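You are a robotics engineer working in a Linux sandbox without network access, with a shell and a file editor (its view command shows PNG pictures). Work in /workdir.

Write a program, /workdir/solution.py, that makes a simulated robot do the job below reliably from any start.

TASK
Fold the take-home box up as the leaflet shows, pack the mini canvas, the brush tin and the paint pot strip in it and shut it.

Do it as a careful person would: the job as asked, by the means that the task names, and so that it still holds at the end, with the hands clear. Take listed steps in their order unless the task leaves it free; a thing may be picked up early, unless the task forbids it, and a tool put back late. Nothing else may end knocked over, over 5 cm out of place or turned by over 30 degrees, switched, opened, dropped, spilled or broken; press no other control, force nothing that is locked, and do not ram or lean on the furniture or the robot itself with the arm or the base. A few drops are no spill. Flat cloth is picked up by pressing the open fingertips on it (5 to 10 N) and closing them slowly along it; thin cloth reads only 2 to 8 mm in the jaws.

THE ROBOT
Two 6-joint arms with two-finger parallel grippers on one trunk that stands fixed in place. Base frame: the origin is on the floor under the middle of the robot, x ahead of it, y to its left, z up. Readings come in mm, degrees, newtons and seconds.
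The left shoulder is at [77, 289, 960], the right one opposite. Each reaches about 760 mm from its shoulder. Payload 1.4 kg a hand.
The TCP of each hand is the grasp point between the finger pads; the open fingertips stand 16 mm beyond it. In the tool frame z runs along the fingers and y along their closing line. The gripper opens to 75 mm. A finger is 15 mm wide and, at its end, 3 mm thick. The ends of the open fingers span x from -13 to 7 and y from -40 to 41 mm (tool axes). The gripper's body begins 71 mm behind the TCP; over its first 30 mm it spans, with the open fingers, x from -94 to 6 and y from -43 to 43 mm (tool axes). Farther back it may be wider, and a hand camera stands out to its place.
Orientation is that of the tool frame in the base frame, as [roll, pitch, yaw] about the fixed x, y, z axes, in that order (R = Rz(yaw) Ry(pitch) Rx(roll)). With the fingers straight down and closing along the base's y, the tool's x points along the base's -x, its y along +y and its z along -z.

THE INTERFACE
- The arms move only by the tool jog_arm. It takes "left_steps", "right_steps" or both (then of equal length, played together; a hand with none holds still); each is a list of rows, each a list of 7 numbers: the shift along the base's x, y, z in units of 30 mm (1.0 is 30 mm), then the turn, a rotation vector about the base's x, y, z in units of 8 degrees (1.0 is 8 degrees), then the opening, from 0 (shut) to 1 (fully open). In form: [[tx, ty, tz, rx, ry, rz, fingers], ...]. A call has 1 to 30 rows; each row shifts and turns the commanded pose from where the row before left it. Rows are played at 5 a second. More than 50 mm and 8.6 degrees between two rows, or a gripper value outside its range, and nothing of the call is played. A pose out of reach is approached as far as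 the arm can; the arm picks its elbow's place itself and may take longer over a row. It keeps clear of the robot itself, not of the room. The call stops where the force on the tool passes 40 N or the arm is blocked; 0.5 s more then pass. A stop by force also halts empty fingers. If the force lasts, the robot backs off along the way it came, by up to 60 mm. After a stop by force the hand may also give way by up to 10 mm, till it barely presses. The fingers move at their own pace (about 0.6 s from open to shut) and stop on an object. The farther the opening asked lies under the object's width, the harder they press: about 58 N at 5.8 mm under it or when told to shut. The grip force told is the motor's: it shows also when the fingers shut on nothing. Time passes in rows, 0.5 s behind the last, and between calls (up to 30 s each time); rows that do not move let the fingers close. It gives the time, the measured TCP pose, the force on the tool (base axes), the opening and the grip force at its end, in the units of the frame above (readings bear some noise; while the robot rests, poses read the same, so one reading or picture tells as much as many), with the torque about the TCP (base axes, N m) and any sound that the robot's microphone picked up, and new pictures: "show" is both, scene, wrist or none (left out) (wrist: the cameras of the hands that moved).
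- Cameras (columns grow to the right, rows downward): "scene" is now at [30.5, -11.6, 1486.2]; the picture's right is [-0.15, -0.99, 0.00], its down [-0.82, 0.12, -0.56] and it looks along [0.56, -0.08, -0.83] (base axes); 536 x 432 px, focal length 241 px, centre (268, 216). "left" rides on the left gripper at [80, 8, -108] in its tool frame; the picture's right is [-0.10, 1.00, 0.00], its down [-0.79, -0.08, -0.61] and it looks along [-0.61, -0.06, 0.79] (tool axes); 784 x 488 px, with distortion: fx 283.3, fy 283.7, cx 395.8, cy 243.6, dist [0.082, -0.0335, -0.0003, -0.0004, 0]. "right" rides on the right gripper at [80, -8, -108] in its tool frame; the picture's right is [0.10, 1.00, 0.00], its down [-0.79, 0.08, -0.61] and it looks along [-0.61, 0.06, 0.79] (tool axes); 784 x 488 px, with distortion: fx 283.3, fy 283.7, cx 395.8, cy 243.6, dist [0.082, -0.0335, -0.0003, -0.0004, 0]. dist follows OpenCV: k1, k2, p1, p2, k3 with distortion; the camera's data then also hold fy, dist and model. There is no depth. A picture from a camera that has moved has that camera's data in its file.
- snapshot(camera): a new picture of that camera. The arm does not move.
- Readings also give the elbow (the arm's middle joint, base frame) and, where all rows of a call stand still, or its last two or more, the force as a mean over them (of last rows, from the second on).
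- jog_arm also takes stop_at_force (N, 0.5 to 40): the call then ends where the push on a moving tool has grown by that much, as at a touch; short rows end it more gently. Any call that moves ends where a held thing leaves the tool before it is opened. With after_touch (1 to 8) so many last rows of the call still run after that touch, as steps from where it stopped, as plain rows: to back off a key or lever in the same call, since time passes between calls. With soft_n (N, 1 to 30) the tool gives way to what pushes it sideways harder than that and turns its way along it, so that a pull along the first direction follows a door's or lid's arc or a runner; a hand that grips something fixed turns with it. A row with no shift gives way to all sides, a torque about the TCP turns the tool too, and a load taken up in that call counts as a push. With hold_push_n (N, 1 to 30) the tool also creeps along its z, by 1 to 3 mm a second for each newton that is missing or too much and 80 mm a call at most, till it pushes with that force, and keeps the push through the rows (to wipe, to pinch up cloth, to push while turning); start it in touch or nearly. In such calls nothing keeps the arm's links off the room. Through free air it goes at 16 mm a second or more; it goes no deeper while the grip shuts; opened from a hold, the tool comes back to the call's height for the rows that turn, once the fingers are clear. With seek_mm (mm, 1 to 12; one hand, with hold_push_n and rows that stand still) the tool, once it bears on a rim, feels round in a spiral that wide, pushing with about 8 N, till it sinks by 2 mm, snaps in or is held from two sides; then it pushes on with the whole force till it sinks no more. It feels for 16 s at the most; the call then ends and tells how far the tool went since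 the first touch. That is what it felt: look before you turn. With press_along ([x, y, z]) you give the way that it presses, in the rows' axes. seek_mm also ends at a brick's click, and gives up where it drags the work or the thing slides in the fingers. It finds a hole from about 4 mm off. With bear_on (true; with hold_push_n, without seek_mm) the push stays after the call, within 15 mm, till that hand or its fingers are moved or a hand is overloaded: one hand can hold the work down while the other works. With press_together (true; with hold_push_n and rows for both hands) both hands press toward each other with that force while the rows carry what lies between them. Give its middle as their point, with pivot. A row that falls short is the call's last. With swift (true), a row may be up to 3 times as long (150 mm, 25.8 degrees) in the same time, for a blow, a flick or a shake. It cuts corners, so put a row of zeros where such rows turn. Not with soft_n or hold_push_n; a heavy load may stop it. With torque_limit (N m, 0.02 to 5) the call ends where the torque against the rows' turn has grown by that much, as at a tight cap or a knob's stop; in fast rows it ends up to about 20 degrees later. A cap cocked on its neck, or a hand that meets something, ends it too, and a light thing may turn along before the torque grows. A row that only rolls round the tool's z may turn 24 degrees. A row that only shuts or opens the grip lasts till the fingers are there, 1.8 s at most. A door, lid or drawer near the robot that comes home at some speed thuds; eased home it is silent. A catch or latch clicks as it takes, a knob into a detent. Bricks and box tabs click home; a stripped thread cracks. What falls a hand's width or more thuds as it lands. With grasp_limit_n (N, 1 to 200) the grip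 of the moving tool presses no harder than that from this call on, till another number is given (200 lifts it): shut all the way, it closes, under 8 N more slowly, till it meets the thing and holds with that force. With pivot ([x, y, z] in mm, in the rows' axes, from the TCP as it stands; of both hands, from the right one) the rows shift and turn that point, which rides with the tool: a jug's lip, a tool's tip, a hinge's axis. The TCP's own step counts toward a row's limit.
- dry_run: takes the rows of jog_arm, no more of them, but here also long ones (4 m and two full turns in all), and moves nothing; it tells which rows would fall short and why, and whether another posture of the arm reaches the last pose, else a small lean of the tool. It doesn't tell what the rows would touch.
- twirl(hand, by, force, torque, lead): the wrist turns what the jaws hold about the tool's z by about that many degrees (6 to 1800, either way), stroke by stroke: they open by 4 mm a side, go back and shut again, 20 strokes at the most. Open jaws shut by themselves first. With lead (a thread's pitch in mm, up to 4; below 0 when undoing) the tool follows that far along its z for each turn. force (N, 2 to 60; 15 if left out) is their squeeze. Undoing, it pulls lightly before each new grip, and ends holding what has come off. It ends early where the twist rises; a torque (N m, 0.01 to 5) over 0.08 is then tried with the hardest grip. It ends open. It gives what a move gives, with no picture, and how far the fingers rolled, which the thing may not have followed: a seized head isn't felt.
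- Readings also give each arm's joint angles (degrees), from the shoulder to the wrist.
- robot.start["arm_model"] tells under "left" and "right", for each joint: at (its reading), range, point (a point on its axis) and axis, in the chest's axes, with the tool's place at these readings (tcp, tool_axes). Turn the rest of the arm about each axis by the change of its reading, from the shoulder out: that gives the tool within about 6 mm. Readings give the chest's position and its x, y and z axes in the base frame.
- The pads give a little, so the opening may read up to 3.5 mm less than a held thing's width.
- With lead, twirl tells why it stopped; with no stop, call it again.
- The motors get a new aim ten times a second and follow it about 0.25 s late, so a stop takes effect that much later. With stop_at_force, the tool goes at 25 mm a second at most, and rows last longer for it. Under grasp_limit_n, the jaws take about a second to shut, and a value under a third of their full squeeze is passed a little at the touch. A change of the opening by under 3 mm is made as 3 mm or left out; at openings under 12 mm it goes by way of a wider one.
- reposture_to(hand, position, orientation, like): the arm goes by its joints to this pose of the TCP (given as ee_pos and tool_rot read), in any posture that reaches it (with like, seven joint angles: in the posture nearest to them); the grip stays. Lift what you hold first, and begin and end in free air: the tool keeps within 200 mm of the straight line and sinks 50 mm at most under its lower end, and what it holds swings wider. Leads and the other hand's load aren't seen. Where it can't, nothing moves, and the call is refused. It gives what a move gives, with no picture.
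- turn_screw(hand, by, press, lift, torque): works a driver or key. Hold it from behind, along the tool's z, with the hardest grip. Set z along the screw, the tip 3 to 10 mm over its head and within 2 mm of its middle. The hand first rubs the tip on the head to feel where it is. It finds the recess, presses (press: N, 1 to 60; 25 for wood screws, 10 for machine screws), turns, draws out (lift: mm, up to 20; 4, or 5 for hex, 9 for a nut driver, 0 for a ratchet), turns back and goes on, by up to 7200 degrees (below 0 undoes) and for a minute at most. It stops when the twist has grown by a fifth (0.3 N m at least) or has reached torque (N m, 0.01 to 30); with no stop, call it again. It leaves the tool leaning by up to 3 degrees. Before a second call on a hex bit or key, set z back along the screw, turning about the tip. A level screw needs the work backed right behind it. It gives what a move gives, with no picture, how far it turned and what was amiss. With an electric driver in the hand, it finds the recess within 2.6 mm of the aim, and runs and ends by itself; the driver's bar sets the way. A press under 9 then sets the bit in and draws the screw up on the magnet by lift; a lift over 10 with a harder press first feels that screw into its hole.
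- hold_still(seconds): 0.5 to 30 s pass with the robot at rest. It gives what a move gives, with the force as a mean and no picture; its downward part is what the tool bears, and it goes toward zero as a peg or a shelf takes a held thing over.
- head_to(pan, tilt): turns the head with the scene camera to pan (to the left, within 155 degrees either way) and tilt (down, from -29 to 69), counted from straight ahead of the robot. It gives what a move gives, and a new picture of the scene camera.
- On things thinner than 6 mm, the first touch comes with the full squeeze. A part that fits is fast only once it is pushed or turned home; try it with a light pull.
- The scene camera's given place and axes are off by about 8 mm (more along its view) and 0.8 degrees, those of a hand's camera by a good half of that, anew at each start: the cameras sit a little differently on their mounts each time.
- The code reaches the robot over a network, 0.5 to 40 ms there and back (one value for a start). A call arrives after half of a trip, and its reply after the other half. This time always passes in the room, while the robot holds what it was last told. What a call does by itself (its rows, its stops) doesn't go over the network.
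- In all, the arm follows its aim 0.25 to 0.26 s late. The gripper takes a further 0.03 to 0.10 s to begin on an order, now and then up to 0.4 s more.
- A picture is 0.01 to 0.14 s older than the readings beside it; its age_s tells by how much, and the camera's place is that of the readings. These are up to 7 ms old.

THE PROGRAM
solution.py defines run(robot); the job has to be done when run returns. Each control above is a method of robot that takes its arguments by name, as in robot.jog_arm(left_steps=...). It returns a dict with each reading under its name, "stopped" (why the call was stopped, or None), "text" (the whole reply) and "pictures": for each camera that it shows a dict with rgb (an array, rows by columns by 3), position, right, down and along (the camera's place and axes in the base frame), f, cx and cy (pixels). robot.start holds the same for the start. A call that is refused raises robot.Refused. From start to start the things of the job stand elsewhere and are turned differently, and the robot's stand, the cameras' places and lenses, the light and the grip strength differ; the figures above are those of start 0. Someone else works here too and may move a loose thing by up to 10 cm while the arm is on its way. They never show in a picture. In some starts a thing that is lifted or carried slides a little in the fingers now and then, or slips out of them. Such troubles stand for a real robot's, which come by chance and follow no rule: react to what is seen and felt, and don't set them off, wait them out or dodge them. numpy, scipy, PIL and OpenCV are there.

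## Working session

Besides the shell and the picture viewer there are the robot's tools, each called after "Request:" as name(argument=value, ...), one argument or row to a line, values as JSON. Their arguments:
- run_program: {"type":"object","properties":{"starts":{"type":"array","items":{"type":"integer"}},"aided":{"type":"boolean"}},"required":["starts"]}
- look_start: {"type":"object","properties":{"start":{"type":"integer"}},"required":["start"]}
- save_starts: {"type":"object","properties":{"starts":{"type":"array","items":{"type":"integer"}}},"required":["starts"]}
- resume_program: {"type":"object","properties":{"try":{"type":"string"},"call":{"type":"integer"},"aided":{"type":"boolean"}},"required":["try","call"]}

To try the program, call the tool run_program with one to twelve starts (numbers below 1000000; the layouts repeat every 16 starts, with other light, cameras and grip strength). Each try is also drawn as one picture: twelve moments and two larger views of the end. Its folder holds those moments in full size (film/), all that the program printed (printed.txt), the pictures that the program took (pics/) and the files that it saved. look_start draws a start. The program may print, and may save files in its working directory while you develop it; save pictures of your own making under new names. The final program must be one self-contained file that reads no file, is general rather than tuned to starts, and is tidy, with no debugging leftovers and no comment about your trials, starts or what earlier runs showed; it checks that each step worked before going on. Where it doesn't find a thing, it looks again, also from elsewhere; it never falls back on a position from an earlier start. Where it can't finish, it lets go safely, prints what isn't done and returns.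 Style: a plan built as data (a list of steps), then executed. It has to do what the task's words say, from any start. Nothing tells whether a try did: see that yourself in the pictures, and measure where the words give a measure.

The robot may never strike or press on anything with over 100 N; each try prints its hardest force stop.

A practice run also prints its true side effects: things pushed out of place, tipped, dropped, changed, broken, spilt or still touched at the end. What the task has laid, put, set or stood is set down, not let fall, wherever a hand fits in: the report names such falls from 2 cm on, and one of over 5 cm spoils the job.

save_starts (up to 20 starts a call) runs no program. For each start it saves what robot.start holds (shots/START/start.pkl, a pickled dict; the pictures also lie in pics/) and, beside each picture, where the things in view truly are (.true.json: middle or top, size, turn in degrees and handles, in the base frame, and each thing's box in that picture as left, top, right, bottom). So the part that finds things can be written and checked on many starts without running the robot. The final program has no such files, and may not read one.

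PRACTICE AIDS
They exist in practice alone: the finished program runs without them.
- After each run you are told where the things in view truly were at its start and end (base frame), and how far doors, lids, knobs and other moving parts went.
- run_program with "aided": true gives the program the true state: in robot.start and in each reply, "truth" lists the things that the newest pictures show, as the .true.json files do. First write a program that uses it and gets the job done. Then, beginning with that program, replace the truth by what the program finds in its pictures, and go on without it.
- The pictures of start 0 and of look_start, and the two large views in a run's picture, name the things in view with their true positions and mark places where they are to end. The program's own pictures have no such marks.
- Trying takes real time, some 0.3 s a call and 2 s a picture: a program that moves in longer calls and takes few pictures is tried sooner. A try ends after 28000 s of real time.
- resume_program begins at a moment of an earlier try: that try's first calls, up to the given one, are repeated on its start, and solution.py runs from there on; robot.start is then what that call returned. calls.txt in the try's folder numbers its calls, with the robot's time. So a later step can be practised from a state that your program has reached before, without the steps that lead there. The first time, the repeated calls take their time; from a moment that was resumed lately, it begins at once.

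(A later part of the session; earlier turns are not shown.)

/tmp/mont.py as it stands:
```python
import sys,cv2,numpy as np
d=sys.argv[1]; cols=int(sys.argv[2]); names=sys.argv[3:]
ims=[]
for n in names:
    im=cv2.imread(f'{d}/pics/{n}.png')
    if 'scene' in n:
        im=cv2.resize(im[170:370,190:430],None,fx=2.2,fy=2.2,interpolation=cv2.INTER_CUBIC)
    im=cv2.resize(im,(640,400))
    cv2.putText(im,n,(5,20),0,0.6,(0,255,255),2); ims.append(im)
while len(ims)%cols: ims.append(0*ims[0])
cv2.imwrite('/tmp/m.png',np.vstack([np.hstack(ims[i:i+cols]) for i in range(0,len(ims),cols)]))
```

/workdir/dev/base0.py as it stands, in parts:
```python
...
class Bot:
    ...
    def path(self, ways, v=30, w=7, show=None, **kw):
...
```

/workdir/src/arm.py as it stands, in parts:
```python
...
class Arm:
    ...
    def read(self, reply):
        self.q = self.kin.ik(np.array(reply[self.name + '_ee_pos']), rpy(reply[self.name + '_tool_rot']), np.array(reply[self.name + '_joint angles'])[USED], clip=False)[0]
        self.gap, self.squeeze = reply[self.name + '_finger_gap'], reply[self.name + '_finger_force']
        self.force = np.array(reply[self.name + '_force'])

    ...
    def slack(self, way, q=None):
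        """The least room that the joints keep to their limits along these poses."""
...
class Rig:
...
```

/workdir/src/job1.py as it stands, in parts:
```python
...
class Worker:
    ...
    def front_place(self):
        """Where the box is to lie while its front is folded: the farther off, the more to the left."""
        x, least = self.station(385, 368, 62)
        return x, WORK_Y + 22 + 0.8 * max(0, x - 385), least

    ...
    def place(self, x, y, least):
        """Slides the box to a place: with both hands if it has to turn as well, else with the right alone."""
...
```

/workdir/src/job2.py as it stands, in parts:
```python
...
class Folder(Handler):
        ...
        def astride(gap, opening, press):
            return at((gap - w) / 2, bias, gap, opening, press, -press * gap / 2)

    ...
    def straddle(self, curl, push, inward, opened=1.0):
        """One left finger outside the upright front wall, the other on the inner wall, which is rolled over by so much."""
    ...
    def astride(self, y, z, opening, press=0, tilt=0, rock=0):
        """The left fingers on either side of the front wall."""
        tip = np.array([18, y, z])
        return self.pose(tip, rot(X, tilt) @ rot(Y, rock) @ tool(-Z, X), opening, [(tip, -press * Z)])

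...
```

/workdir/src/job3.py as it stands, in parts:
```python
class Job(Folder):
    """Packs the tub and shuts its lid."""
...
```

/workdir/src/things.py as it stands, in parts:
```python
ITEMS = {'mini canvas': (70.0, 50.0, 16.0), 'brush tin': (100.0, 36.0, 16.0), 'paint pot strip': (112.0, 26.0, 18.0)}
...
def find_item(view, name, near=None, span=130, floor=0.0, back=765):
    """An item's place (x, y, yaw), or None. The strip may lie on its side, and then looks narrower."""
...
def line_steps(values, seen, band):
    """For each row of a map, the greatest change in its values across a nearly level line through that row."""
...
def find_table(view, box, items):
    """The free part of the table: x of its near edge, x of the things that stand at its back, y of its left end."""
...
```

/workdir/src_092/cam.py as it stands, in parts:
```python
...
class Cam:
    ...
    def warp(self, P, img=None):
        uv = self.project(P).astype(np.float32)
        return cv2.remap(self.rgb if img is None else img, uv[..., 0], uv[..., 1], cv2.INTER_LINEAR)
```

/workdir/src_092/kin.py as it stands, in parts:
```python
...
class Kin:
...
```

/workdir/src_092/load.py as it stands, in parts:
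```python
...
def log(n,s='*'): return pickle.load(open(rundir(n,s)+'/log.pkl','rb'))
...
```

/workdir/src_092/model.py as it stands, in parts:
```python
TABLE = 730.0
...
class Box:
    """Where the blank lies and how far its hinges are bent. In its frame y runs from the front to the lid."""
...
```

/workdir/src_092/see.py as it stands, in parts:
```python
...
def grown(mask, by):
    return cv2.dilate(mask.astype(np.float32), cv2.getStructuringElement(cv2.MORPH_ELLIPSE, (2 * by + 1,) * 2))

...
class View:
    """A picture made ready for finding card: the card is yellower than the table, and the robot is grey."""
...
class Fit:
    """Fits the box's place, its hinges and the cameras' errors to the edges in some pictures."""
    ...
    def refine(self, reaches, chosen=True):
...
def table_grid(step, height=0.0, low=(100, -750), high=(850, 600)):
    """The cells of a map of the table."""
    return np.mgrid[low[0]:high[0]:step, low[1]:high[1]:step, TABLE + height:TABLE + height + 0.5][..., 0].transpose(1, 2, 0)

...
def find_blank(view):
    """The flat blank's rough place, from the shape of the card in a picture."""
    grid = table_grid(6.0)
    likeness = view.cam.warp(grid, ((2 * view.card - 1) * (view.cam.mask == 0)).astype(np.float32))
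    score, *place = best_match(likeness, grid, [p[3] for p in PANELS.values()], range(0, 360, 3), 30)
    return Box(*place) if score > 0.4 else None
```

View /tmp/a.png

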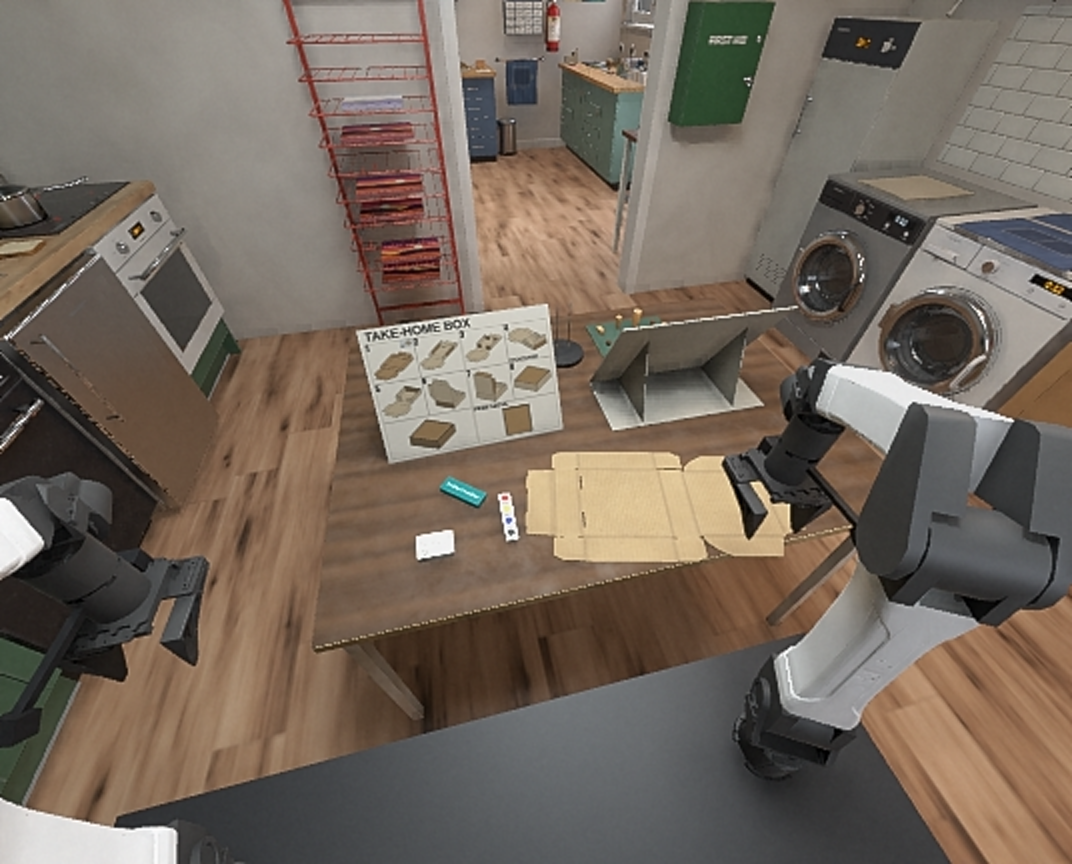

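View /tmp/m.png

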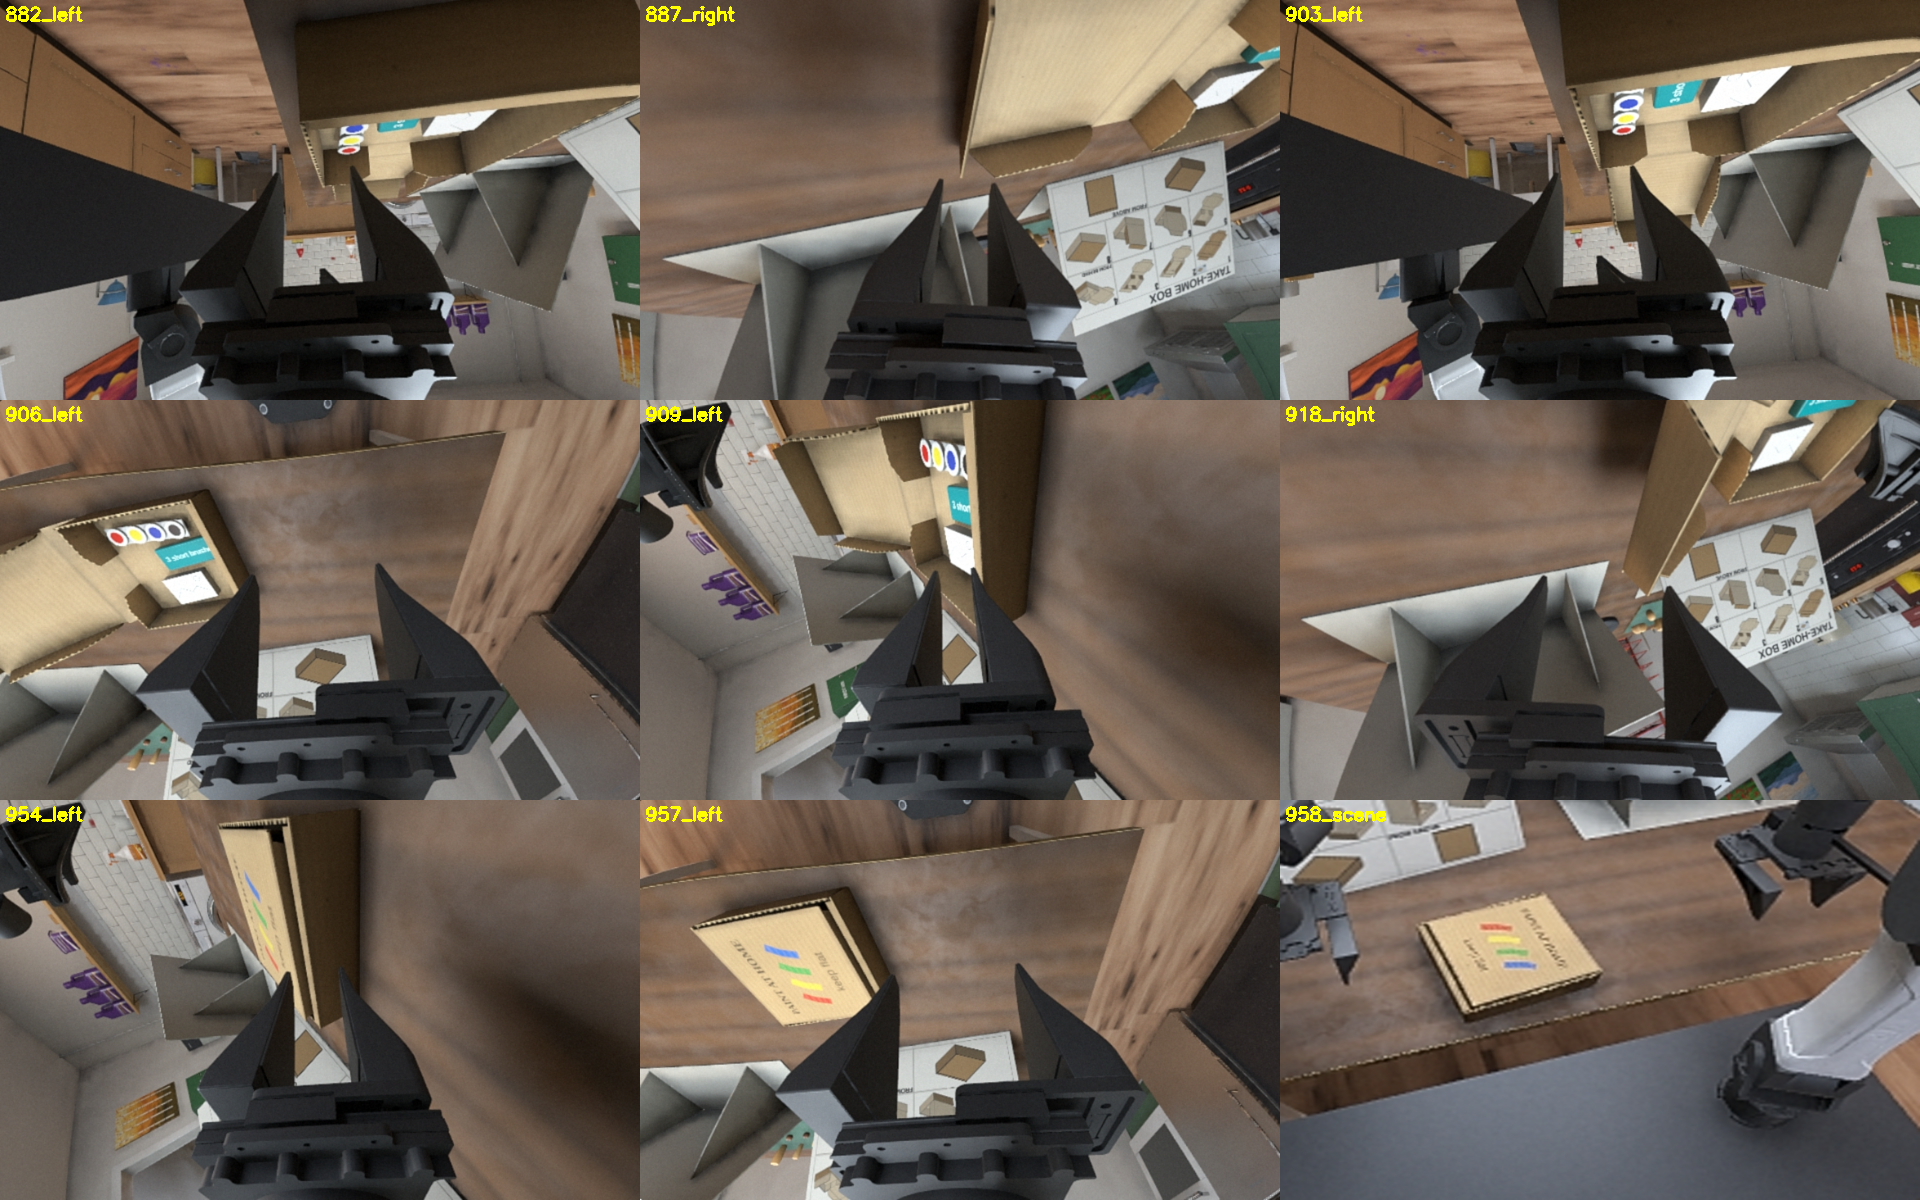

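```bash
cd /workdir/runs; grep -n -A22 "== pack the brush tin" 093_start91/log.txt | cut -c1-170; grep -h "table" 09[0-3]_start*/log.txt | cut -c1-60; for s in 81 82 85 86 89 90 92; do grep -h "pressed" 093_start$s/log.txt | cut -c1-100;  tail -n 3 093_start$s/log.txt | head -1 | cut -c1-120; done; cat ../src/lk.py
```

```text
234:CKPT 22 702 == pack the brush tin t=1221
235-705 look [482,340|90,80%] 385,-104,183  
236-707 sight brush tin [4. 0. 1.] 
237-707 carry right (15, 15, 8, 180) to [ 375. -118.  273.] at 394,191,107 
238-712 grip r -22,-301,13 e=2,-6,4/-1,-1,1 F=0,0,-1 g=0.0/41 
239-717 sight brush tin [14. 12.  2.] 
240-717 left it at 408,203,109 
241-722 look [339,490|84,81%] 385,-104,183  
242-724 sight brush tin [0. 1. 1.] 
243-724 carry left (-30, -15, 0, 0) to [ 376. -119.  273.] at 408,204,110 
244-728 grip l -37,-308,5 e=1,0,-2/0,-0,0 F=1,-1,4 g=35.3/26 
245-735 down l 12,18,35 e=2,4,25/1,-0,0 F=6,-4,18 g=35.0/22 
246-738 down l 6,25,10 e=-6,10,0/2,1,-0 F=-1,0,14 g=35.0/23 
247-744 unexplained bearN 94 
248-744 look [265,458|62,84%] 379,-151,185 bearN=89 
249-745 sight brush tin [   5.  -22. -180.] 
250-745 left it at 378,-141,273 
251-CKPT 23 745 == pack the mini canvas t=1308
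252-748 look [335,429|87,81%] 380,-151,185  
253-750 sight mini canvas [-1. -4. -2.] 
254-750 carry left (0, -22, 8, 180) to [ 420. -161.  455.] at 495,158,134 
255-755 grip l -146,-295,15 e=-4,3,4/1,1,-0 F=-2,1,-0 g=49.2/22 
256-761 down l -45,14,14 e=-5,2,1/1,2,-0 F=1,-0,7 g=49.4/22 
2 table 356.0 732.0 350.0 [253|97%] off=0.0,0.0,0.0  box=492
2 table 308.0 680.0 402.0 [243|98%] off=0.0,0.0,0.0  box=472
2 table 344.0 720.0 434.0 [275|94%] off=0.0,0.0,0.0  box=540
2 table 204.0 580.0 434.0 [276|94%] off=0.0,0.0,0.0  box=417
2 table 244.0 612.0 410.0 [285|97%] off=0.0,0.0,0.0  box=376
2 table 260.0 616.0 406.0 [300|95%] off=0.0,0.0,0.0  box=397
2 table 212.0 596.0 498.0 [224|96%] off=0.0,0.0,0.0  box=351
2 table 220.0 608.0 358.0 [271|97%] off=0.0,0.0,0.0  box=386
2 table 204.0 584.0 506.0 [287|94%] off=0.0,0.0,0.0  box=346
2 table 364.0 748.0 298.0 [240|98%] off=0.0,0.0,0.0  box=511
2 table 360.0 736.0 370.0 [259|99%] off=0.0,0.0,0.0  box=492
2 table 356.0 732.0 342.0 [247|96%] off=0.0,0.0,0.0  box=492
2 table 304.0 680.0 410.0 [248|99%] off=0.0,0.0,0.0  box=472
2 table 348.0 728.0 438.0 [286|95%] off=0.0,0.0,0.0  box=540
2 table 348.0 728.0 298.0 [241|99%] off=0.0,0.0,0.0  box=511
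6 table 364.0 744.0 362.0 [253|96%] off=0.0,0.0,0.0  box=492
2 table 356.0 732.0 350.0 [254|97%] off=0.0,0.0,0.0  box=492
2 table 308.0 680.0 402.0 [243|98%] off=0.0,0.0,0.0  box=472
2 table 344.0 720.0 434.0 [275|94%] off=0.0,0.0,0.0  box=540
2 table 364.0 748.0 298.0 [240|98%] off=0.0,0.0,0.0  box=511
2 table 352.0 728.0 342.0 [243|98%] off=0.0,0.0,0.0  box=492
2 table 304.0 676.0 410.0 [250|99%] off=0.0,0.0,0.0  box=472
2 table 356.0 732.0 446.0 [285|95%] off=0.0,0.0,0.0  box=540
2 table 200.0 576.0 458.0 [281|93%] off=0.0,0.0,0.0  box=417
2 table 228.0 632.0 414.0 [286|96%] off=0.0,0.0,0.0  box=376
2 table 252.0 612.0 398.0 [279|96%] off=0.0,0.0,0.0  box=386
2 table 304.0 672.0 502.0 [313|96%] off=0.0,0.0,0.0  box=443
2 table 196.0 572.0 518.0 [287|94%] off=0.0,0.0,0.0  box=346
2 table 248.0 604.0 326.0 [257|98%] off=0.0,0.0,0.0  box=405
2 table 356.0 736.0 338.0 [242|98%] 503,-304,171  
2 table 300.0 672.0 410.0 [250|99%] 476,-258,184  
2 table 348.0 724.0 458.0 [298|94%] 542,-178,153  
2 table 244.0 620.0 418.0 [280|97%] 372,-195,184  
2 table 256.0 612.0 418.0 [297|93%] 403,-146,182  
2 table 200.0 580.0 490.0 [219|96%] 360,-128,152  
2 table 244.0 596.0 390.0 [271|97%] 382,-196,192  
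2 table 300.0 676.0 506.0 [312|96%] 447,-129,190  
2 table 196.0 576.0 498.0 [289|94%] 352,-84,187  
2 table 256.0 612.0 302.0 [246|98%] 412,-308,192  
2 table 248.0 628.0 442.0 [262|96%] 428,-150,148  
2 table 204.0 744.0 98.0 [228|97%] 528,-312,167  
823 pressed l 1,-64,52 e=2,-2,-4/-1,0,0 F=1,-0,9 g=39.9/0 
833 look [308,360,307|84,83,87%] 401,-93,188 back=91 lid=88 flap=88 bearN=87 bearF=80 
1034 pressed l 2,-63,53 e=2,-1,-3/-1,-1,0 F=-0,-1,10 g=40.0/0 
1044 look [305,363,314|84,83,87%] 452,-106,188 back=92 lid=87 flap=88 bearN=88 bearF=89 
810 pressed l 3,-65,52 e=3,-3,-4/-0,-0,-0 F=0,-1,10 g=40.0/0 
820 look [293,360,283|81,86,89%] 388,-106,183 back=88 lid=91 flap=87 bearN=88 
928 pressed l 4,-66,52 e=4,-4,-4/-1,-1,-0 F=2,-1,11 g=40.0/0 
938 look [279,344,242|84,88,86%] 380,-90,187 back=90 lid=91 bearN=87 bearF=79 
789 pressed l 2,-63,52 e=2,-1,-4/-1,-1,-0 F=-0,-0,10 g=40.0/0 
799 look [326,380,318|93,89,89%] 395,-94,180 back=88 lid=92 flap=85 bearN=77 bearF=78 
862 pressed l 1,-64,52 e=1,-2,-4/-1,-0,0 F=-0,-1,11 g=39.9/0 
872 look [272,372,245|80,87,80%] 391,-98,183 back=91 lid=92 flap=88 bearN=88 bearF=89 
849 pressed l 2,-68,91 e=-0,-0,1/0,0,0 F=1,-5,5 g=40.1/1 
865 pressed l 4,-62,54 e=4,0,-2/-1,-0,-0 F=3,-6,15 g=39.4/0 
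973 pressed l 4,-65,52 e=4,-2,-4/-2,-0,0 F=1,-2,12 g=40.0/0 
983 look [274,374,270|81,86,85%] 404,-172,185 back=88 lid=93 flap=88 bearN=77 bearF=73 
exec(open('head.py').read()); exec(open('load.py').read())
for f in ('const','job1'): exec(compile(open(f+'.py').read(),f+'.py','exec'))
def mkview(r):
    cam=Cam.__new__(Cam); vars(cam).update(deepcopy(r['cam']))
    return View(cam,np.r_[r['prior']['place'][:2],TABLE],tuple(r['doubt']))
def cases(run,s):
    L=pickle.load(open(rundir(run,s)+'/looks.pkl','rb')); out=[]
    for i,r in enumerate(L):
        if r['kind']=='look':
            vs=L[i+1:i+2+len(r['hands'])]
            nxt=next((v for v in L[i+2+len(r['hands']):i+4+len(r['hands'])] if v['kind']=='view' and v['name']!='scene'),None)
            if nxt is not None and (max(abs(nxt['truth'][k]-vs[-1]['truth'][k]) for k in vs[-1]['truth'])>2 or np.abs(np.array(nxt['tbox']['centre'])-vs[-1]['tbox']['centre']).max()>1): nxt=None
            out.append(dict(id=(run,s,vs[-1]['n']),views=vs,next=nxt,k=r['k'],prior=vs[0]['prior'],truth=vs[-1]['truth'],tbox=vs[-1]['tbox'],offset=vs[-1]['offset']))
    return out
def worker(c):
    w=Worker(type('R',(),dict(clicks=0))); w.box=Box(*c['prior']['place'],c['prior']['angle']); w.tell=lambda *a,**k: None
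    return w
def errs(c,box,lim=6): return {k:(round(box.angle[k]),round(v)) for k,v in c['truth'].items() if abs(box.angle[k]-v)>lim}
```

```bash
cd /workdir/runs; python3 - <<'E'
import cv2,numpy as np
ims=[]
for n in ('909_left','906_left','954_left','957_left'):
    im=cv2.imread(f'093_start91/pics/{n}.png')[0:300,0:480]
    ims.append(cv2.resize(im,None,fx=1.9,fy=1.9,interpolation=cv2.INTER_CUBIC))
cv2.imwrite('/tmp/a.png',np.vstack([np.hstack(ims[:2]),np.hstack(ims[2:])]))
E
ls 093_start87/pics | tail -40 | grep png | tr '\n' ' '; cat ../src/kin.py | sed -n 1,71p
```

```text
673_scene.png 675_right.png 686_right.png 689_right.png 690_scene.png 692_right.png 703_right.png 706_right.png 707_scene.png 709_right.png 722_right.png 725_right.png 726_scene.png 728_right.png 742_right.png 743_scene.png 745_right.png 757_right.png 760_right.png 761_scene.png import numpy as np
from scipy.spatial import ConvexHull
from scipy.spatial.transform import Rotation as Rot

def unit(v):
    v = np.asarray(v, float)
    return v / np.linalg.norm(v)

def rot(axis, deg):
    x, y, z = unit(axis)
    a = np.radians(deg)
    K = np.array([[0, -z, y], [z, 0, -x], [-y, x, 0]])
    return np.eye(3) + np.sin(a) * K + (1 - np.cos(a)) * K @ K

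def rpy(r):
    return Rot.from_euler('xyz', r, degrees=True).as_matrix()

def rotvec(R):
    return Rot.from_matrix(R).as_rotvec(degrees=True)

def from_rotvec(w):
    return Rot.from_rotvec(w, degrees=True).as_matrix()

DOWN = np.diag([-1.0, 1.0, -1.0])
X, Y, Z = np.eye(3)
USED = [0, 1, 3, 4, 5, 6]

class Kin:
    def __init__(self, start, hand):
        m = start['arm_model'][hand]
        chest = np.array(start['chest position'], float)
        self.at = np.array(m['at'])[USED]
        self.range = np.array(m['range'])[USED]
        self.point = np.array(m['point'])[USED] + chest
        self.axis = np.array([unit(m['axis'][i]) for i in USED])
        self.tcp = np.array(m['tcp']) + chest
        u, _, v = np.linalg.svd(np.array(m['tool_axes']).T)
        self.axes = u @ v

    def chain(self, q):
        R, t = np.eye(3), np.zeros(3)
        points, axes = [], []
        for p, a, d in zip(self.point, self.axis, q - self.at):
            points.append(R @ p + t)
            axes.append(R @ a)
            Q = rot(a, d)
            t = R @ (p - Q @ p) + t
            R = R @ Q
        return R @ self.tcp + t, R @ self.axes, np.array(points), np.array(axes)

    def fk(self, q):
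        return self.chain(np.asarray(q, float))[:2]

    def jac(self, q):
        p, R, pts, axs = self.chain(np.asarray(q, float))
        return np.vstack([np.cross(axs, p - pts).T * np.pi / 180, axs.T])

    def ik(self, p, R, q0=None, clip=True):
        q = np.array(self.at if q0 is None else q0, float)
        W = np.array([1, 1, 1, 3, 3, 3.0])
        for _ in range(60):
            p1, R1, pts, axs = self.chain(q)
            e = np.r_[p - p1, rotvec(R @ R1.T)] * W
            if np.linalg.norm(e) < 0.02:
                break
            J = np.vstack([np.cross(axs, p1 - pts).T * np.pi / 180, axs.T]) * W[:, None]
            d = np.linalg.solve(J.T @ J + 0.01 * np.eye(6), J.T @ e)
            q = q + d * min(1, 20 / np.abs(d).max())
            if clip:
                q = np.clip(q, self.range[:, 0], self.range[:, 1])
        return q, np.linalg.norm(e)
```

View /tmp/a.png

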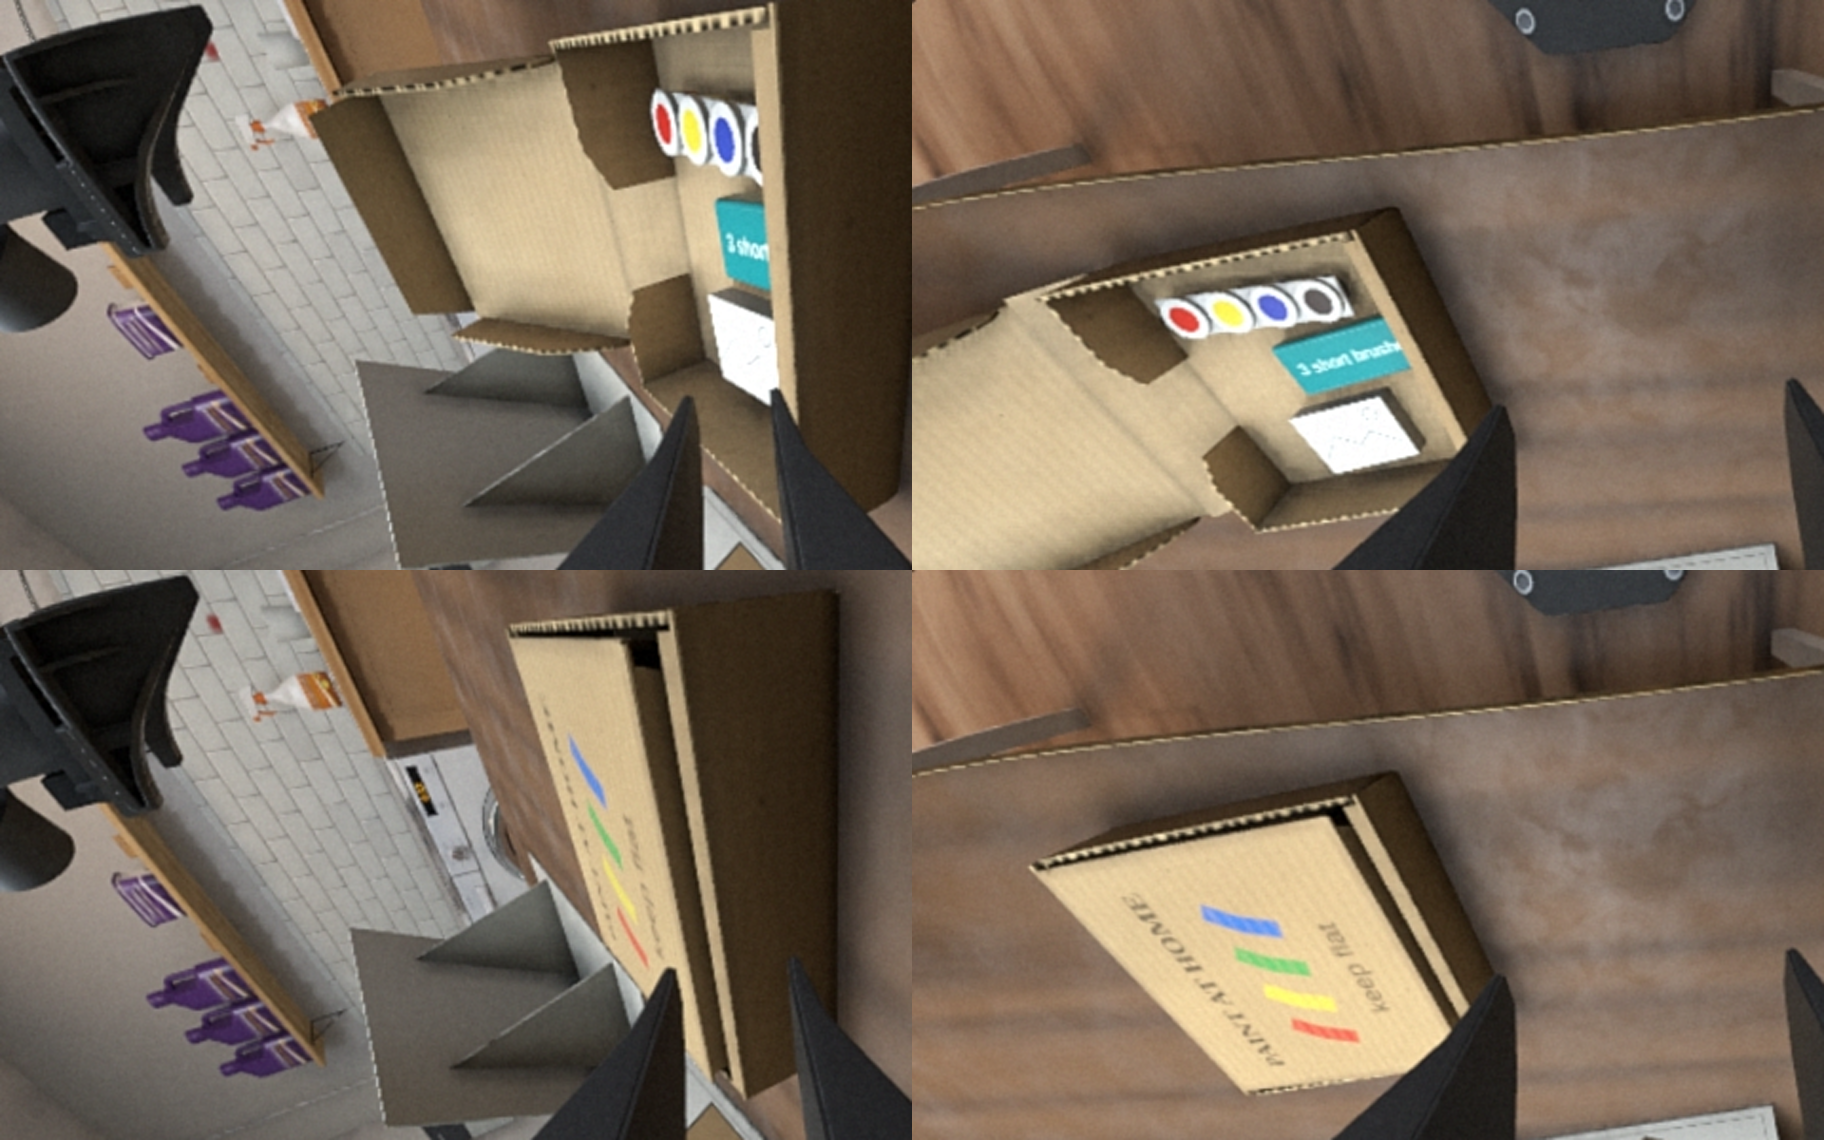

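```bash
cd /workdir/runs; ls 093_start87/pics | grep png | tail -34 | tr '\n' ' '; python3 /tmp/mont.py 093_start87 3 $(ls 093_start87/pics | grep png | tail -30 | head -8 | sed s/.png//) 757_right; cd ../src; cat > /tmp/t.py <<'E'
exec(open('lk.py').read())
import glob
for f in ('job2','job3'): exec(compile(open(f+'.py').read(),f+'.py','exec'))
for d in sorted(glob.glob('/workdir/runs/09[23]_start*')):
    if not os.path.exists(d+'/ck_13.pkl'): continue
    out=[]
    for ck in ('13','u'):
        if not os.path.exists(d+f'/ck_{ck}.pkl'): continue
        st=pickle.load(open(d+f'/ck_{ck}.pkl','rb'))
        rig=Rig.__new__(Rig); rig.arm={}
        for h,v in st['arms'].items():
            a=Arm.__new__(Arm); vars(a).update(v); k=Kin.__new__(Kin); vars(k).update(v['kin']); a.kin=k; rig.arm[h]=a
        j=Job(rig); vars(j).update(st['job']); j.box=Box(*st['job']['box']['place'],st['job']['box']['angle'])
        a=rig.arm['left']; a.fix=np.zeros(6)
        out.append((np.round(j.box.place),round(j.front_place()[1]),[round(a.slack([j.astride(y,z,36,0,t,r)])) for y,z,t,r in ((-84,66,0,0),(-78,20,0,0),(-88,12,6,5),(-88,12,6,-5),(-88,12,-2,5),(-88,12,-2,-5))], round(a.slack([j.straddle(c,0,0) for c in (42,88,118)]))))
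    print(d[-11:],*out[-1])
print(a.kin.range)
E
python3 /tmp/t.py
```

```text
574_right.png 585_right.png 586_scene.png 588_right.png 611_right.png 614_right.png 615_scene.png 617_right.png 650_right.png 653_right.png 654_scene.png 656_right.png 669_right.png 672_right.png 673_scene.png 675_right.png 686_right.png 689_right.png 690_scene.png 692_right.png 703_right.png 706_right.png 707_scene.png 709_right.png 722_right.png 725_right.png 726_scene.png 728_right.png 742_right.png 743_scene.png 745_right.png 757_right.png 760_right.png 761_scene.png 092_start65 [ 383. -148.  185.] -138 [19, 20, 15, 22, 15, 23] 17
092_start66 [ 425. -119.  181.] -112 [15, 22, 31, 27, 31, 10] 35
092_start67 [ 392. -151.  178.] -138 [21, 26, 22, 29, 22, 18] 26
092_start68 [ 396. -149.  183.] -138 [15, 22, 20, 27, 20, 12] 22
092_start69 [ 390. -149.  186.] -138 [21, 21, 17, 24, 17, 20] 18
092_start71 [ 393. -156.  186.] -138 [15, 21, 17, 25, 18, 12] 18
092_start73 [ 392. -152.  185.] -138 [22, 22, 18, 25, 18, 23] 19
092_start74 [ 391. -151.  183.] -138 [21, 23, 19, 26, 19, 19] 22
092_start75 [ 389. -141.  186.] -138 [15, 21, 16, 23, 16, 12] 17
092_start76 [ 391. -155.  180.] -138 [15, 22, 21, 28, 21, 10] 25
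092_start78 [ 415. -143.  181.] -115 [12, 19, 28, 26, 28, -90] 31
093_start80 [ 417. -114.  182.] -112 [24, 31, 28, 34, 28, 23] 31
093_start81 [ 393. -149.  185.] -138 [22, 22, 18, 25, 18, 20] 19
093_start82 [ 412. -122.  185.] -118 [16, 23, 24, 30, 25, 13] 25
093_start84 [ 388. -146.  185.] -138 [12, 19, 16, 24, 17, 3] 18
093_start85 [ 387. -156.  183.] -138 [15, 22, 17, 25, 18, 11] 20
093_start86 [ 390. -149.  183.] -138 [23, 23, 18, 25, 18, 23] 21
093_start87 [ 386. -152.  184.] -138 [15, 21, 16, 24, 17, 12] 19
093_start89 [ 392. -159.  184.] -138 [20, 23, 18, 25, 19, 18] 20
093_start90 [ 409. -145.  181.] -138 [22, 29, 26, 33, 26, 20] 30
093_start91 [ 384. -139.  188.] -138 [18, 18, 13, 20, 14, 21] 13
093_start92 [ 397. -155.  182.] -138 [15, 21, 21, 28, 21, 9] 24
[[-148.  173.]
 [ -88.  118.]
 [   2.  175.]
 [ -88.   88.]
 [   2.  178.]
 [-118.  118.]]
```

View /tmp/m.png

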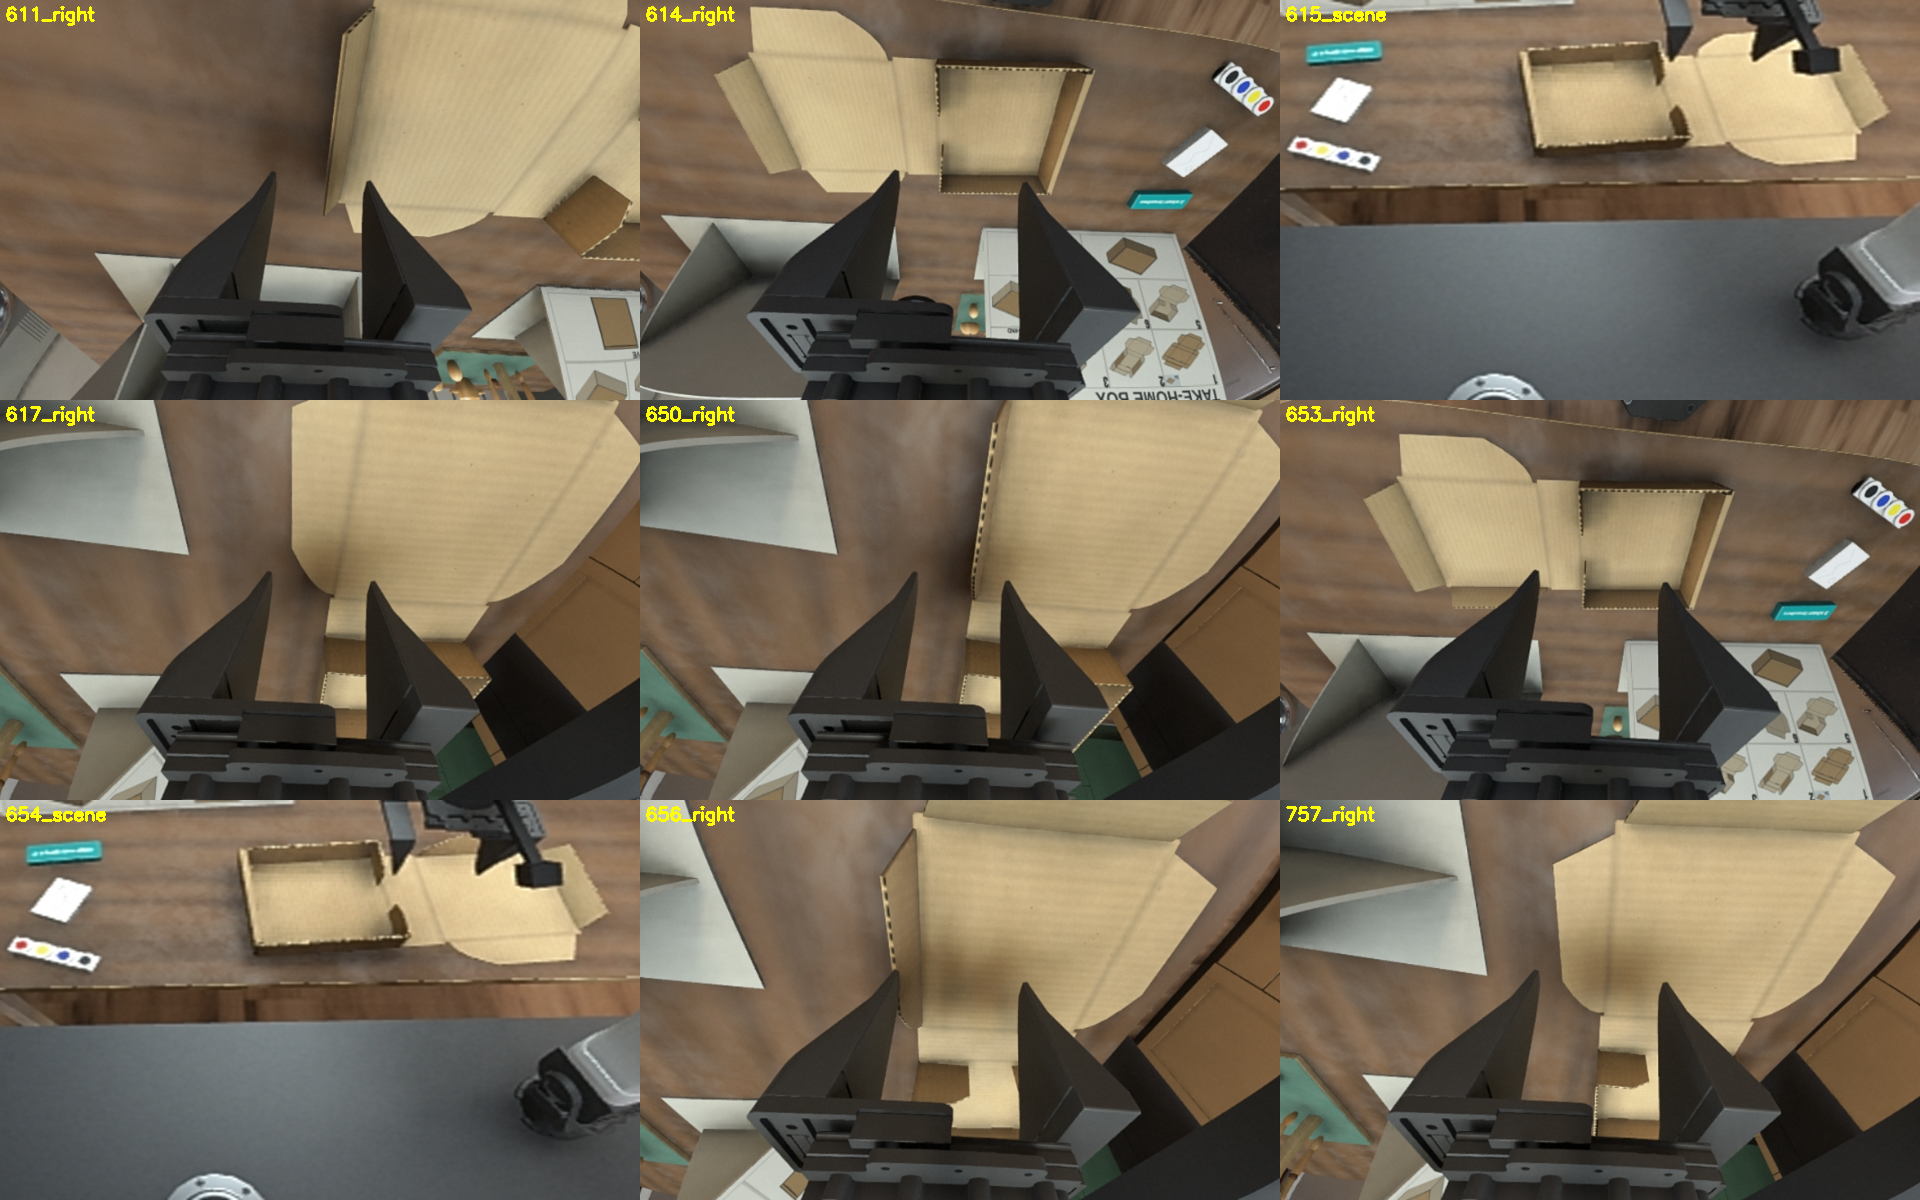

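```bash
cd /workdir/src; cat > /tmp/t.py <<'E'
exec(open('lk.py').read())
import glob
C=[]
for d in sorted(glob.glob('/workdir/runs/08[2-9]_start*')+glob.glob('/workdir/runs/09[0-3]_start*')):
    if not os.path.exists(d+'/ck_3.pkl') and '94' not in d[-2:]: continue
    if not os.path.exists(d+'/looks.pkl'): continue
    L=pickle.load(open(d+'/looks.pkl','rb'))
    r=L[0]
    if r['kind']!='view' or r['prior'] is not None: continue
    C.append((d[-11:],r['cam']))
pickle.dump(C,open('/tmp/first.pkl','wb')); print(len(C))
E
time python3 /tmp/t.py
cat > /tmp/t2.py <<'E'
exec(open('lk.py').read())
from multiprocessing import Pool
def one(c):
    cam=Cam.__new__(Cam); vars(cam).update(deepcopy(c[1]))
    view=View(cam,np.array([450,-100,TABLE]),(0.5,10.0))
    box=find_blank(view)
    if box is None: return None
    fit=Fit(box,[view]); fit.refine((12,8,5,3,3))
    items={n:find_item(view,n) for n in ITEMS}
    if any(v is None for v in items.values()): return None
    return c[0],view,box,items
C=pickle.load(open('/tmp/first.pkl','rb'))
R=[r for r in Pool(2).map(one,C) if r]
pickle.dump(R,open('/tmp/first2.pkl','wb')); print(len(R))
E
time OMP_NUM_THREADS=1 python3 /tmp/t2.py; sed -n 1,60p see.py; nproc
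```

```text
56
56
GLARE = 0.3  # pixels by which a bright face spreads over its edge

def sample_edges(step=5.0):
    """Points along the panels' outlines: panel, place, outward normal, and whether they lie on the panel's hinge."""
    rows = []
    for k, (name, (parent, _, _, outline)) in enumerate(PANELS.items()):
        outline = np.array(outline, float)
        for a, b in zip(outline, np.roll(outline, -1, 0)):
            length = np.linalg.norm(b - a)
            n, count = np.array([b[1] - a[1], a[0] - b[0]]) / length, int(length / step + 0.3)
            for s in (np.arange(count) + 0.5) / max(count, 1):
                p = a + s * (b - a)
                if not any(q[0] == name and inside(q[3], p + n) for q in PANELS.values()):
                    rows.append((k, *p, 0, *n, 0, parent is not None and inside(PANELS[parent][3], p + n)))
    rows = np.array(rows, float)
    return rows[:, 0].astype(int), rows[:, 1:4], rows[:, 4:7], rows[:, 7] > 0

EDGE_PANEL, EDGE_AT, EDGE_OUT, EDGE_FOLD = sample_edges()
PANEL_WALLS = [ConvexHull(p[3]).equations for p in PANELS.values()]

def on_panels(names):
    return np.isin(EDGE_PANEL, [list(PANELS).index(n) for n in names])

def lookup(image, uv):
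    """The pixels nearest to these places; zero outside the picture."""
    u, v = np.rint(uv[..., 0]).astype(int), np.rint(uv[..., 1]).astype(int)
    ok = (u >= 0) & (v >= 0) & (u < image.shape[1]) & (v < image.shape[0])
    return image[v * ok, u * ok] * ok.reshape(ok.shape + (1,) * (image.ndim - 2))

def grown(mask, by):
    return cv2.dilate(mask.astype(np.float32), cv2.getStructuringElement(cv2.MORPH_ELLIPSE, (2 * by + 1,) * 2))

def blurred(image, sigma):
    return cv2.GaussianBlur(image.astype(np.float32), (0, 0), sigma)

class View:
    """A picture made ready for finding card: the card is yellower than the table, and the robot is grey."""

    def __init__(self, cam, near, doubt):
        self.cam, self.doubt = cam, np.repeat(doubt, 3)
        self.pixel = np.linalg.norm(cam.t - near) / cam.f[0]
        self.fine = 1 if self.pixel > 2 else 2
        level = np.log(blurred(cam.rgb, 0.6 * self.fine) + 8)
        tint = level[..., :2] - level[..., 1:]
        grey = tint[(cam.mask > 0) & (np.abs(tint).sum(2) < 0.18) & (level[..., 1] < 5.45)]
        red, yellow = (tint - np.median(grey, 0) if len(grey) else tint).transpose(2, 0, 1)
        self.colour = np.dstack([np.sqrt(blurred(cam.rgb[..., 1], 0.5 * self.fine) + 8) / 5, 1.5 * red, 1.5 * yellow])
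        self.red, self.yellow, self.warmth, hue = red, yellow, red + yellow, 0.6 * yellow - red
        around = cam.project(near + np.mgrid[-150:151:10, -300:301:10, 0:1].reshape(3, -1).T)
        hues = lookup(hue, around)[lookup(self.warmth * (cam.mask == 0), around) > 0.2]
        table = min(np.percentile(hues, 18), np.percentile(hues, 90) - 0.11) if len(hues) > 20 else -0.1
        table = min(table, -0.085) if self.fine > 1 else table
        self.cold = (self.warmth < 0.13) | (cam.mask > 0)
        self.card = np.clip((hue - table - 0.04) / 0.05, 0, 1) * ~self.cold
        self.free = 1 - grown(self.cold, 2 * self.fine)
        self.free[:3] = self.free[-3:] = self.free[:, :3] = self.free[:, -3:] = 0
        gx, gy = (cv2.Sobel(self.colour, cv2.CV_32F, *d) * self.fine / 8 for d in ((1, 0), (0, 1)))
        xx, xy, yy = (gx * gx).sum(2), (gx * gy).sum(2), (gy * gy).sum(2)
        near_card = np.minimum(1, 1.3 * grown(blurred(self.card, 0.6 * self.fine), 2 * self.fine))
        self.grain = np.dstack([xx - yy, 2 * xy]) * (self.free * near_card / (xx + yy + 0.05 ** 2))[..., None]
2
real	0m8.830s
user	0m0.914s
sys	0m2.638s

real	0m10.896s
user	0m19.472s
sys	0m1.218s
```

```bash
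cd /workdir/src; cat > /tmp/t3.py <<'E'
exec(open('lk.py').read())
R=pickle.load(open('/tmp/first2.pkl','rb'))
ims=[]
for name,view,box,items in R:
    grid, spots = table_grid(4.0), np.array(list(items.values()))
    x, y = grid[:, 0, 0], grid[0, :, 1]
    layers = (view.warmth, np.log(view.cam.rgb[..., 1] + 8.0), view.card, view.cam.mask)
    warmth, light, card, hidden = (view.cam.warp(grid, a.astype(np.float32)) for a in layers)
    covered = (card > 0.5) | (hidden > 0) | (np.linalg.norm(grid[..., None, :2] - spots[:, :2], axis=-1).min(-1) < 60)
    seen = 1 - grown(covered, 2)
    rows, cols = x < spots[:, 0].min(), (y > box.place[1] - 250) & (y < spots[:, 1].max() + 40)
    a=line_steps(warmth[rows][::-1, cols, None], seen[rows][::-1, cols], 4)
    b=line_steps(light[rows][::-1, cols, None], seen[rows][::-1, cols], 4)
    xs=x[rows][::-1]
    def pk(s,t): return ' '.join(f'{xs[i]:.0f}:{s[i]:.2f}' for i in range(1,len(s)-1) if s[i]>t and s[i]>=s[max(0,i-3):i+4].max())
    s=int(name.split('start')[1])
    if name.startswith(('093','092')) or s%16 in (14,0,2): print(name,s%16,np.round(find_table(view,box,items)),'W',pk(a,0.05),'| L',pk(b,0.12))
    if name in('093_start94','092_start78','093_start80'):
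        rgb=view.cam.warp(table_grid(2.0),view.cam.rgb); ims.append(rgb[::-1,::-1,::-1]); ims.append(cv2.cvtColor(cv2.resize((seen*255).astype(np.uint8),rgb.shape[1::-1])[::-1,::-1],cv2.COLOR_GRAY2BGR))
cv2.imwrite('/tmp/a.png',np.vstack([np.hstack(ims[i:i+2]) for i in range(0,len(ims),2)])); print(x[[0,-1]],y[[0,-1]])
E
python3 /tmp/t3.py
```

```text
/082_start0 0 [360. 736. 370.] W 360:0.18 208:0.47 | L 364:0.32 204:0.40
082_start14 14 [356. 740. 298.] W 356:0.18 204:0.52 | L 360:0.35 204:0.58
/082_start2 2 [356. 728. 438.] W 356:0.19 200:0.45 | L 356:0.45 200:0.40
083_start18 2 [348. 728. 438.] W 348:0.22 192:0.49 | L 348:0.42 192:0.43
084_start32 0 [364. 744. 362.] W 364:0.18 212:0.45 | L 364:0.43 212:0.52
090_start50 2 [344. 720. 434.] W 344:0.19 192:0.45 | L 344:0.40 188:0.37
090_start62 14 [364. 748. 298.] W 364:0.17 212:0.47 | L 364:0.32 208:0.48
092_start64 0 [352. 728. 342.] W 352:0.22 196:0.46 | L 352:0.35 192:0.37
092_start65 1 [304. 676. 410.] W 304:0.20 196:0.51 | L 304:0.37 196:0.46
092_start66 2 [356. 732. 446.] W 356:0.22 200:0.49 | L 356:0.40 200:0.35
092_start67 3 [200. 576. 458.] W 200:0.31 | L 200:0.17
092_start68 4 [228. 632. 414.] W 256:0.20 204:0.49 | L 260:0.43 204:0.45
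092_start71 7 [252. 612. 398.] W 252:0.20 196:0.50 | L 272:0.33 256:0.36 192:0.48
092_start73 9 [304. 672. 502.] W 304:0.22 196:0.50 | L 304:0.47 192:0.48
092_start74 10 [196. 572. 518.] W 196:0.29 | L 208:0.19
092_start75 11 [248. 604. 326.] W 248:0.22 192:0.49 | L 248:0.41 192:0.51
093_start80 0 [356. 736. 338.] W 356:0.16 200:0.43 | L 356:0.36 196:0.41 108:0.52
093_start81 1 [300. 672. 410.] W 328:0.06 300:0.17 192:0.48 | L 300:0.36 192:0.50
093_start82 2 [348. 724. 458.] W 348:0.20 192:0.45 | L 348:0.43 188:0.33
093_start84 4 [244. 620. 418.] W 244:0.15 184:0.48 | L 248:0.37 180:0.50
093_start85 5 [256. 612. 418.] W 256:0.21 200:0.47 | L 256:0.44 196:0.43
093_start86 6 [200. 580. 490.] W 200:0.27 | L 212:0.24 196:0.28
093_start87 7 [244. 596. 390.] W 272:0.12 244:0.20 188:0.50 | L 268:0.29 244:0.37 184:0.47
093_start89 9 [300. 676. 506.] W 300:0.25 192:0.50 | L 300:0.41 192:0.40
093_start90 10 [196. 576. 498.] W 196:0.30 | L 196:0.20
093_start91 11 [256. 612. 302.] W 256:0.19 196:0.48 | L 256:0.34 196:0.52
093_start92 12 [248. 628. 442.] W 248:0.25 196:0.52 | L 248:0.45 192:0.41
093_start94 14 [204. 744.  98.] W 204:0.43 | L 204:0.43
[100. 848.] [-750.  598.]
```

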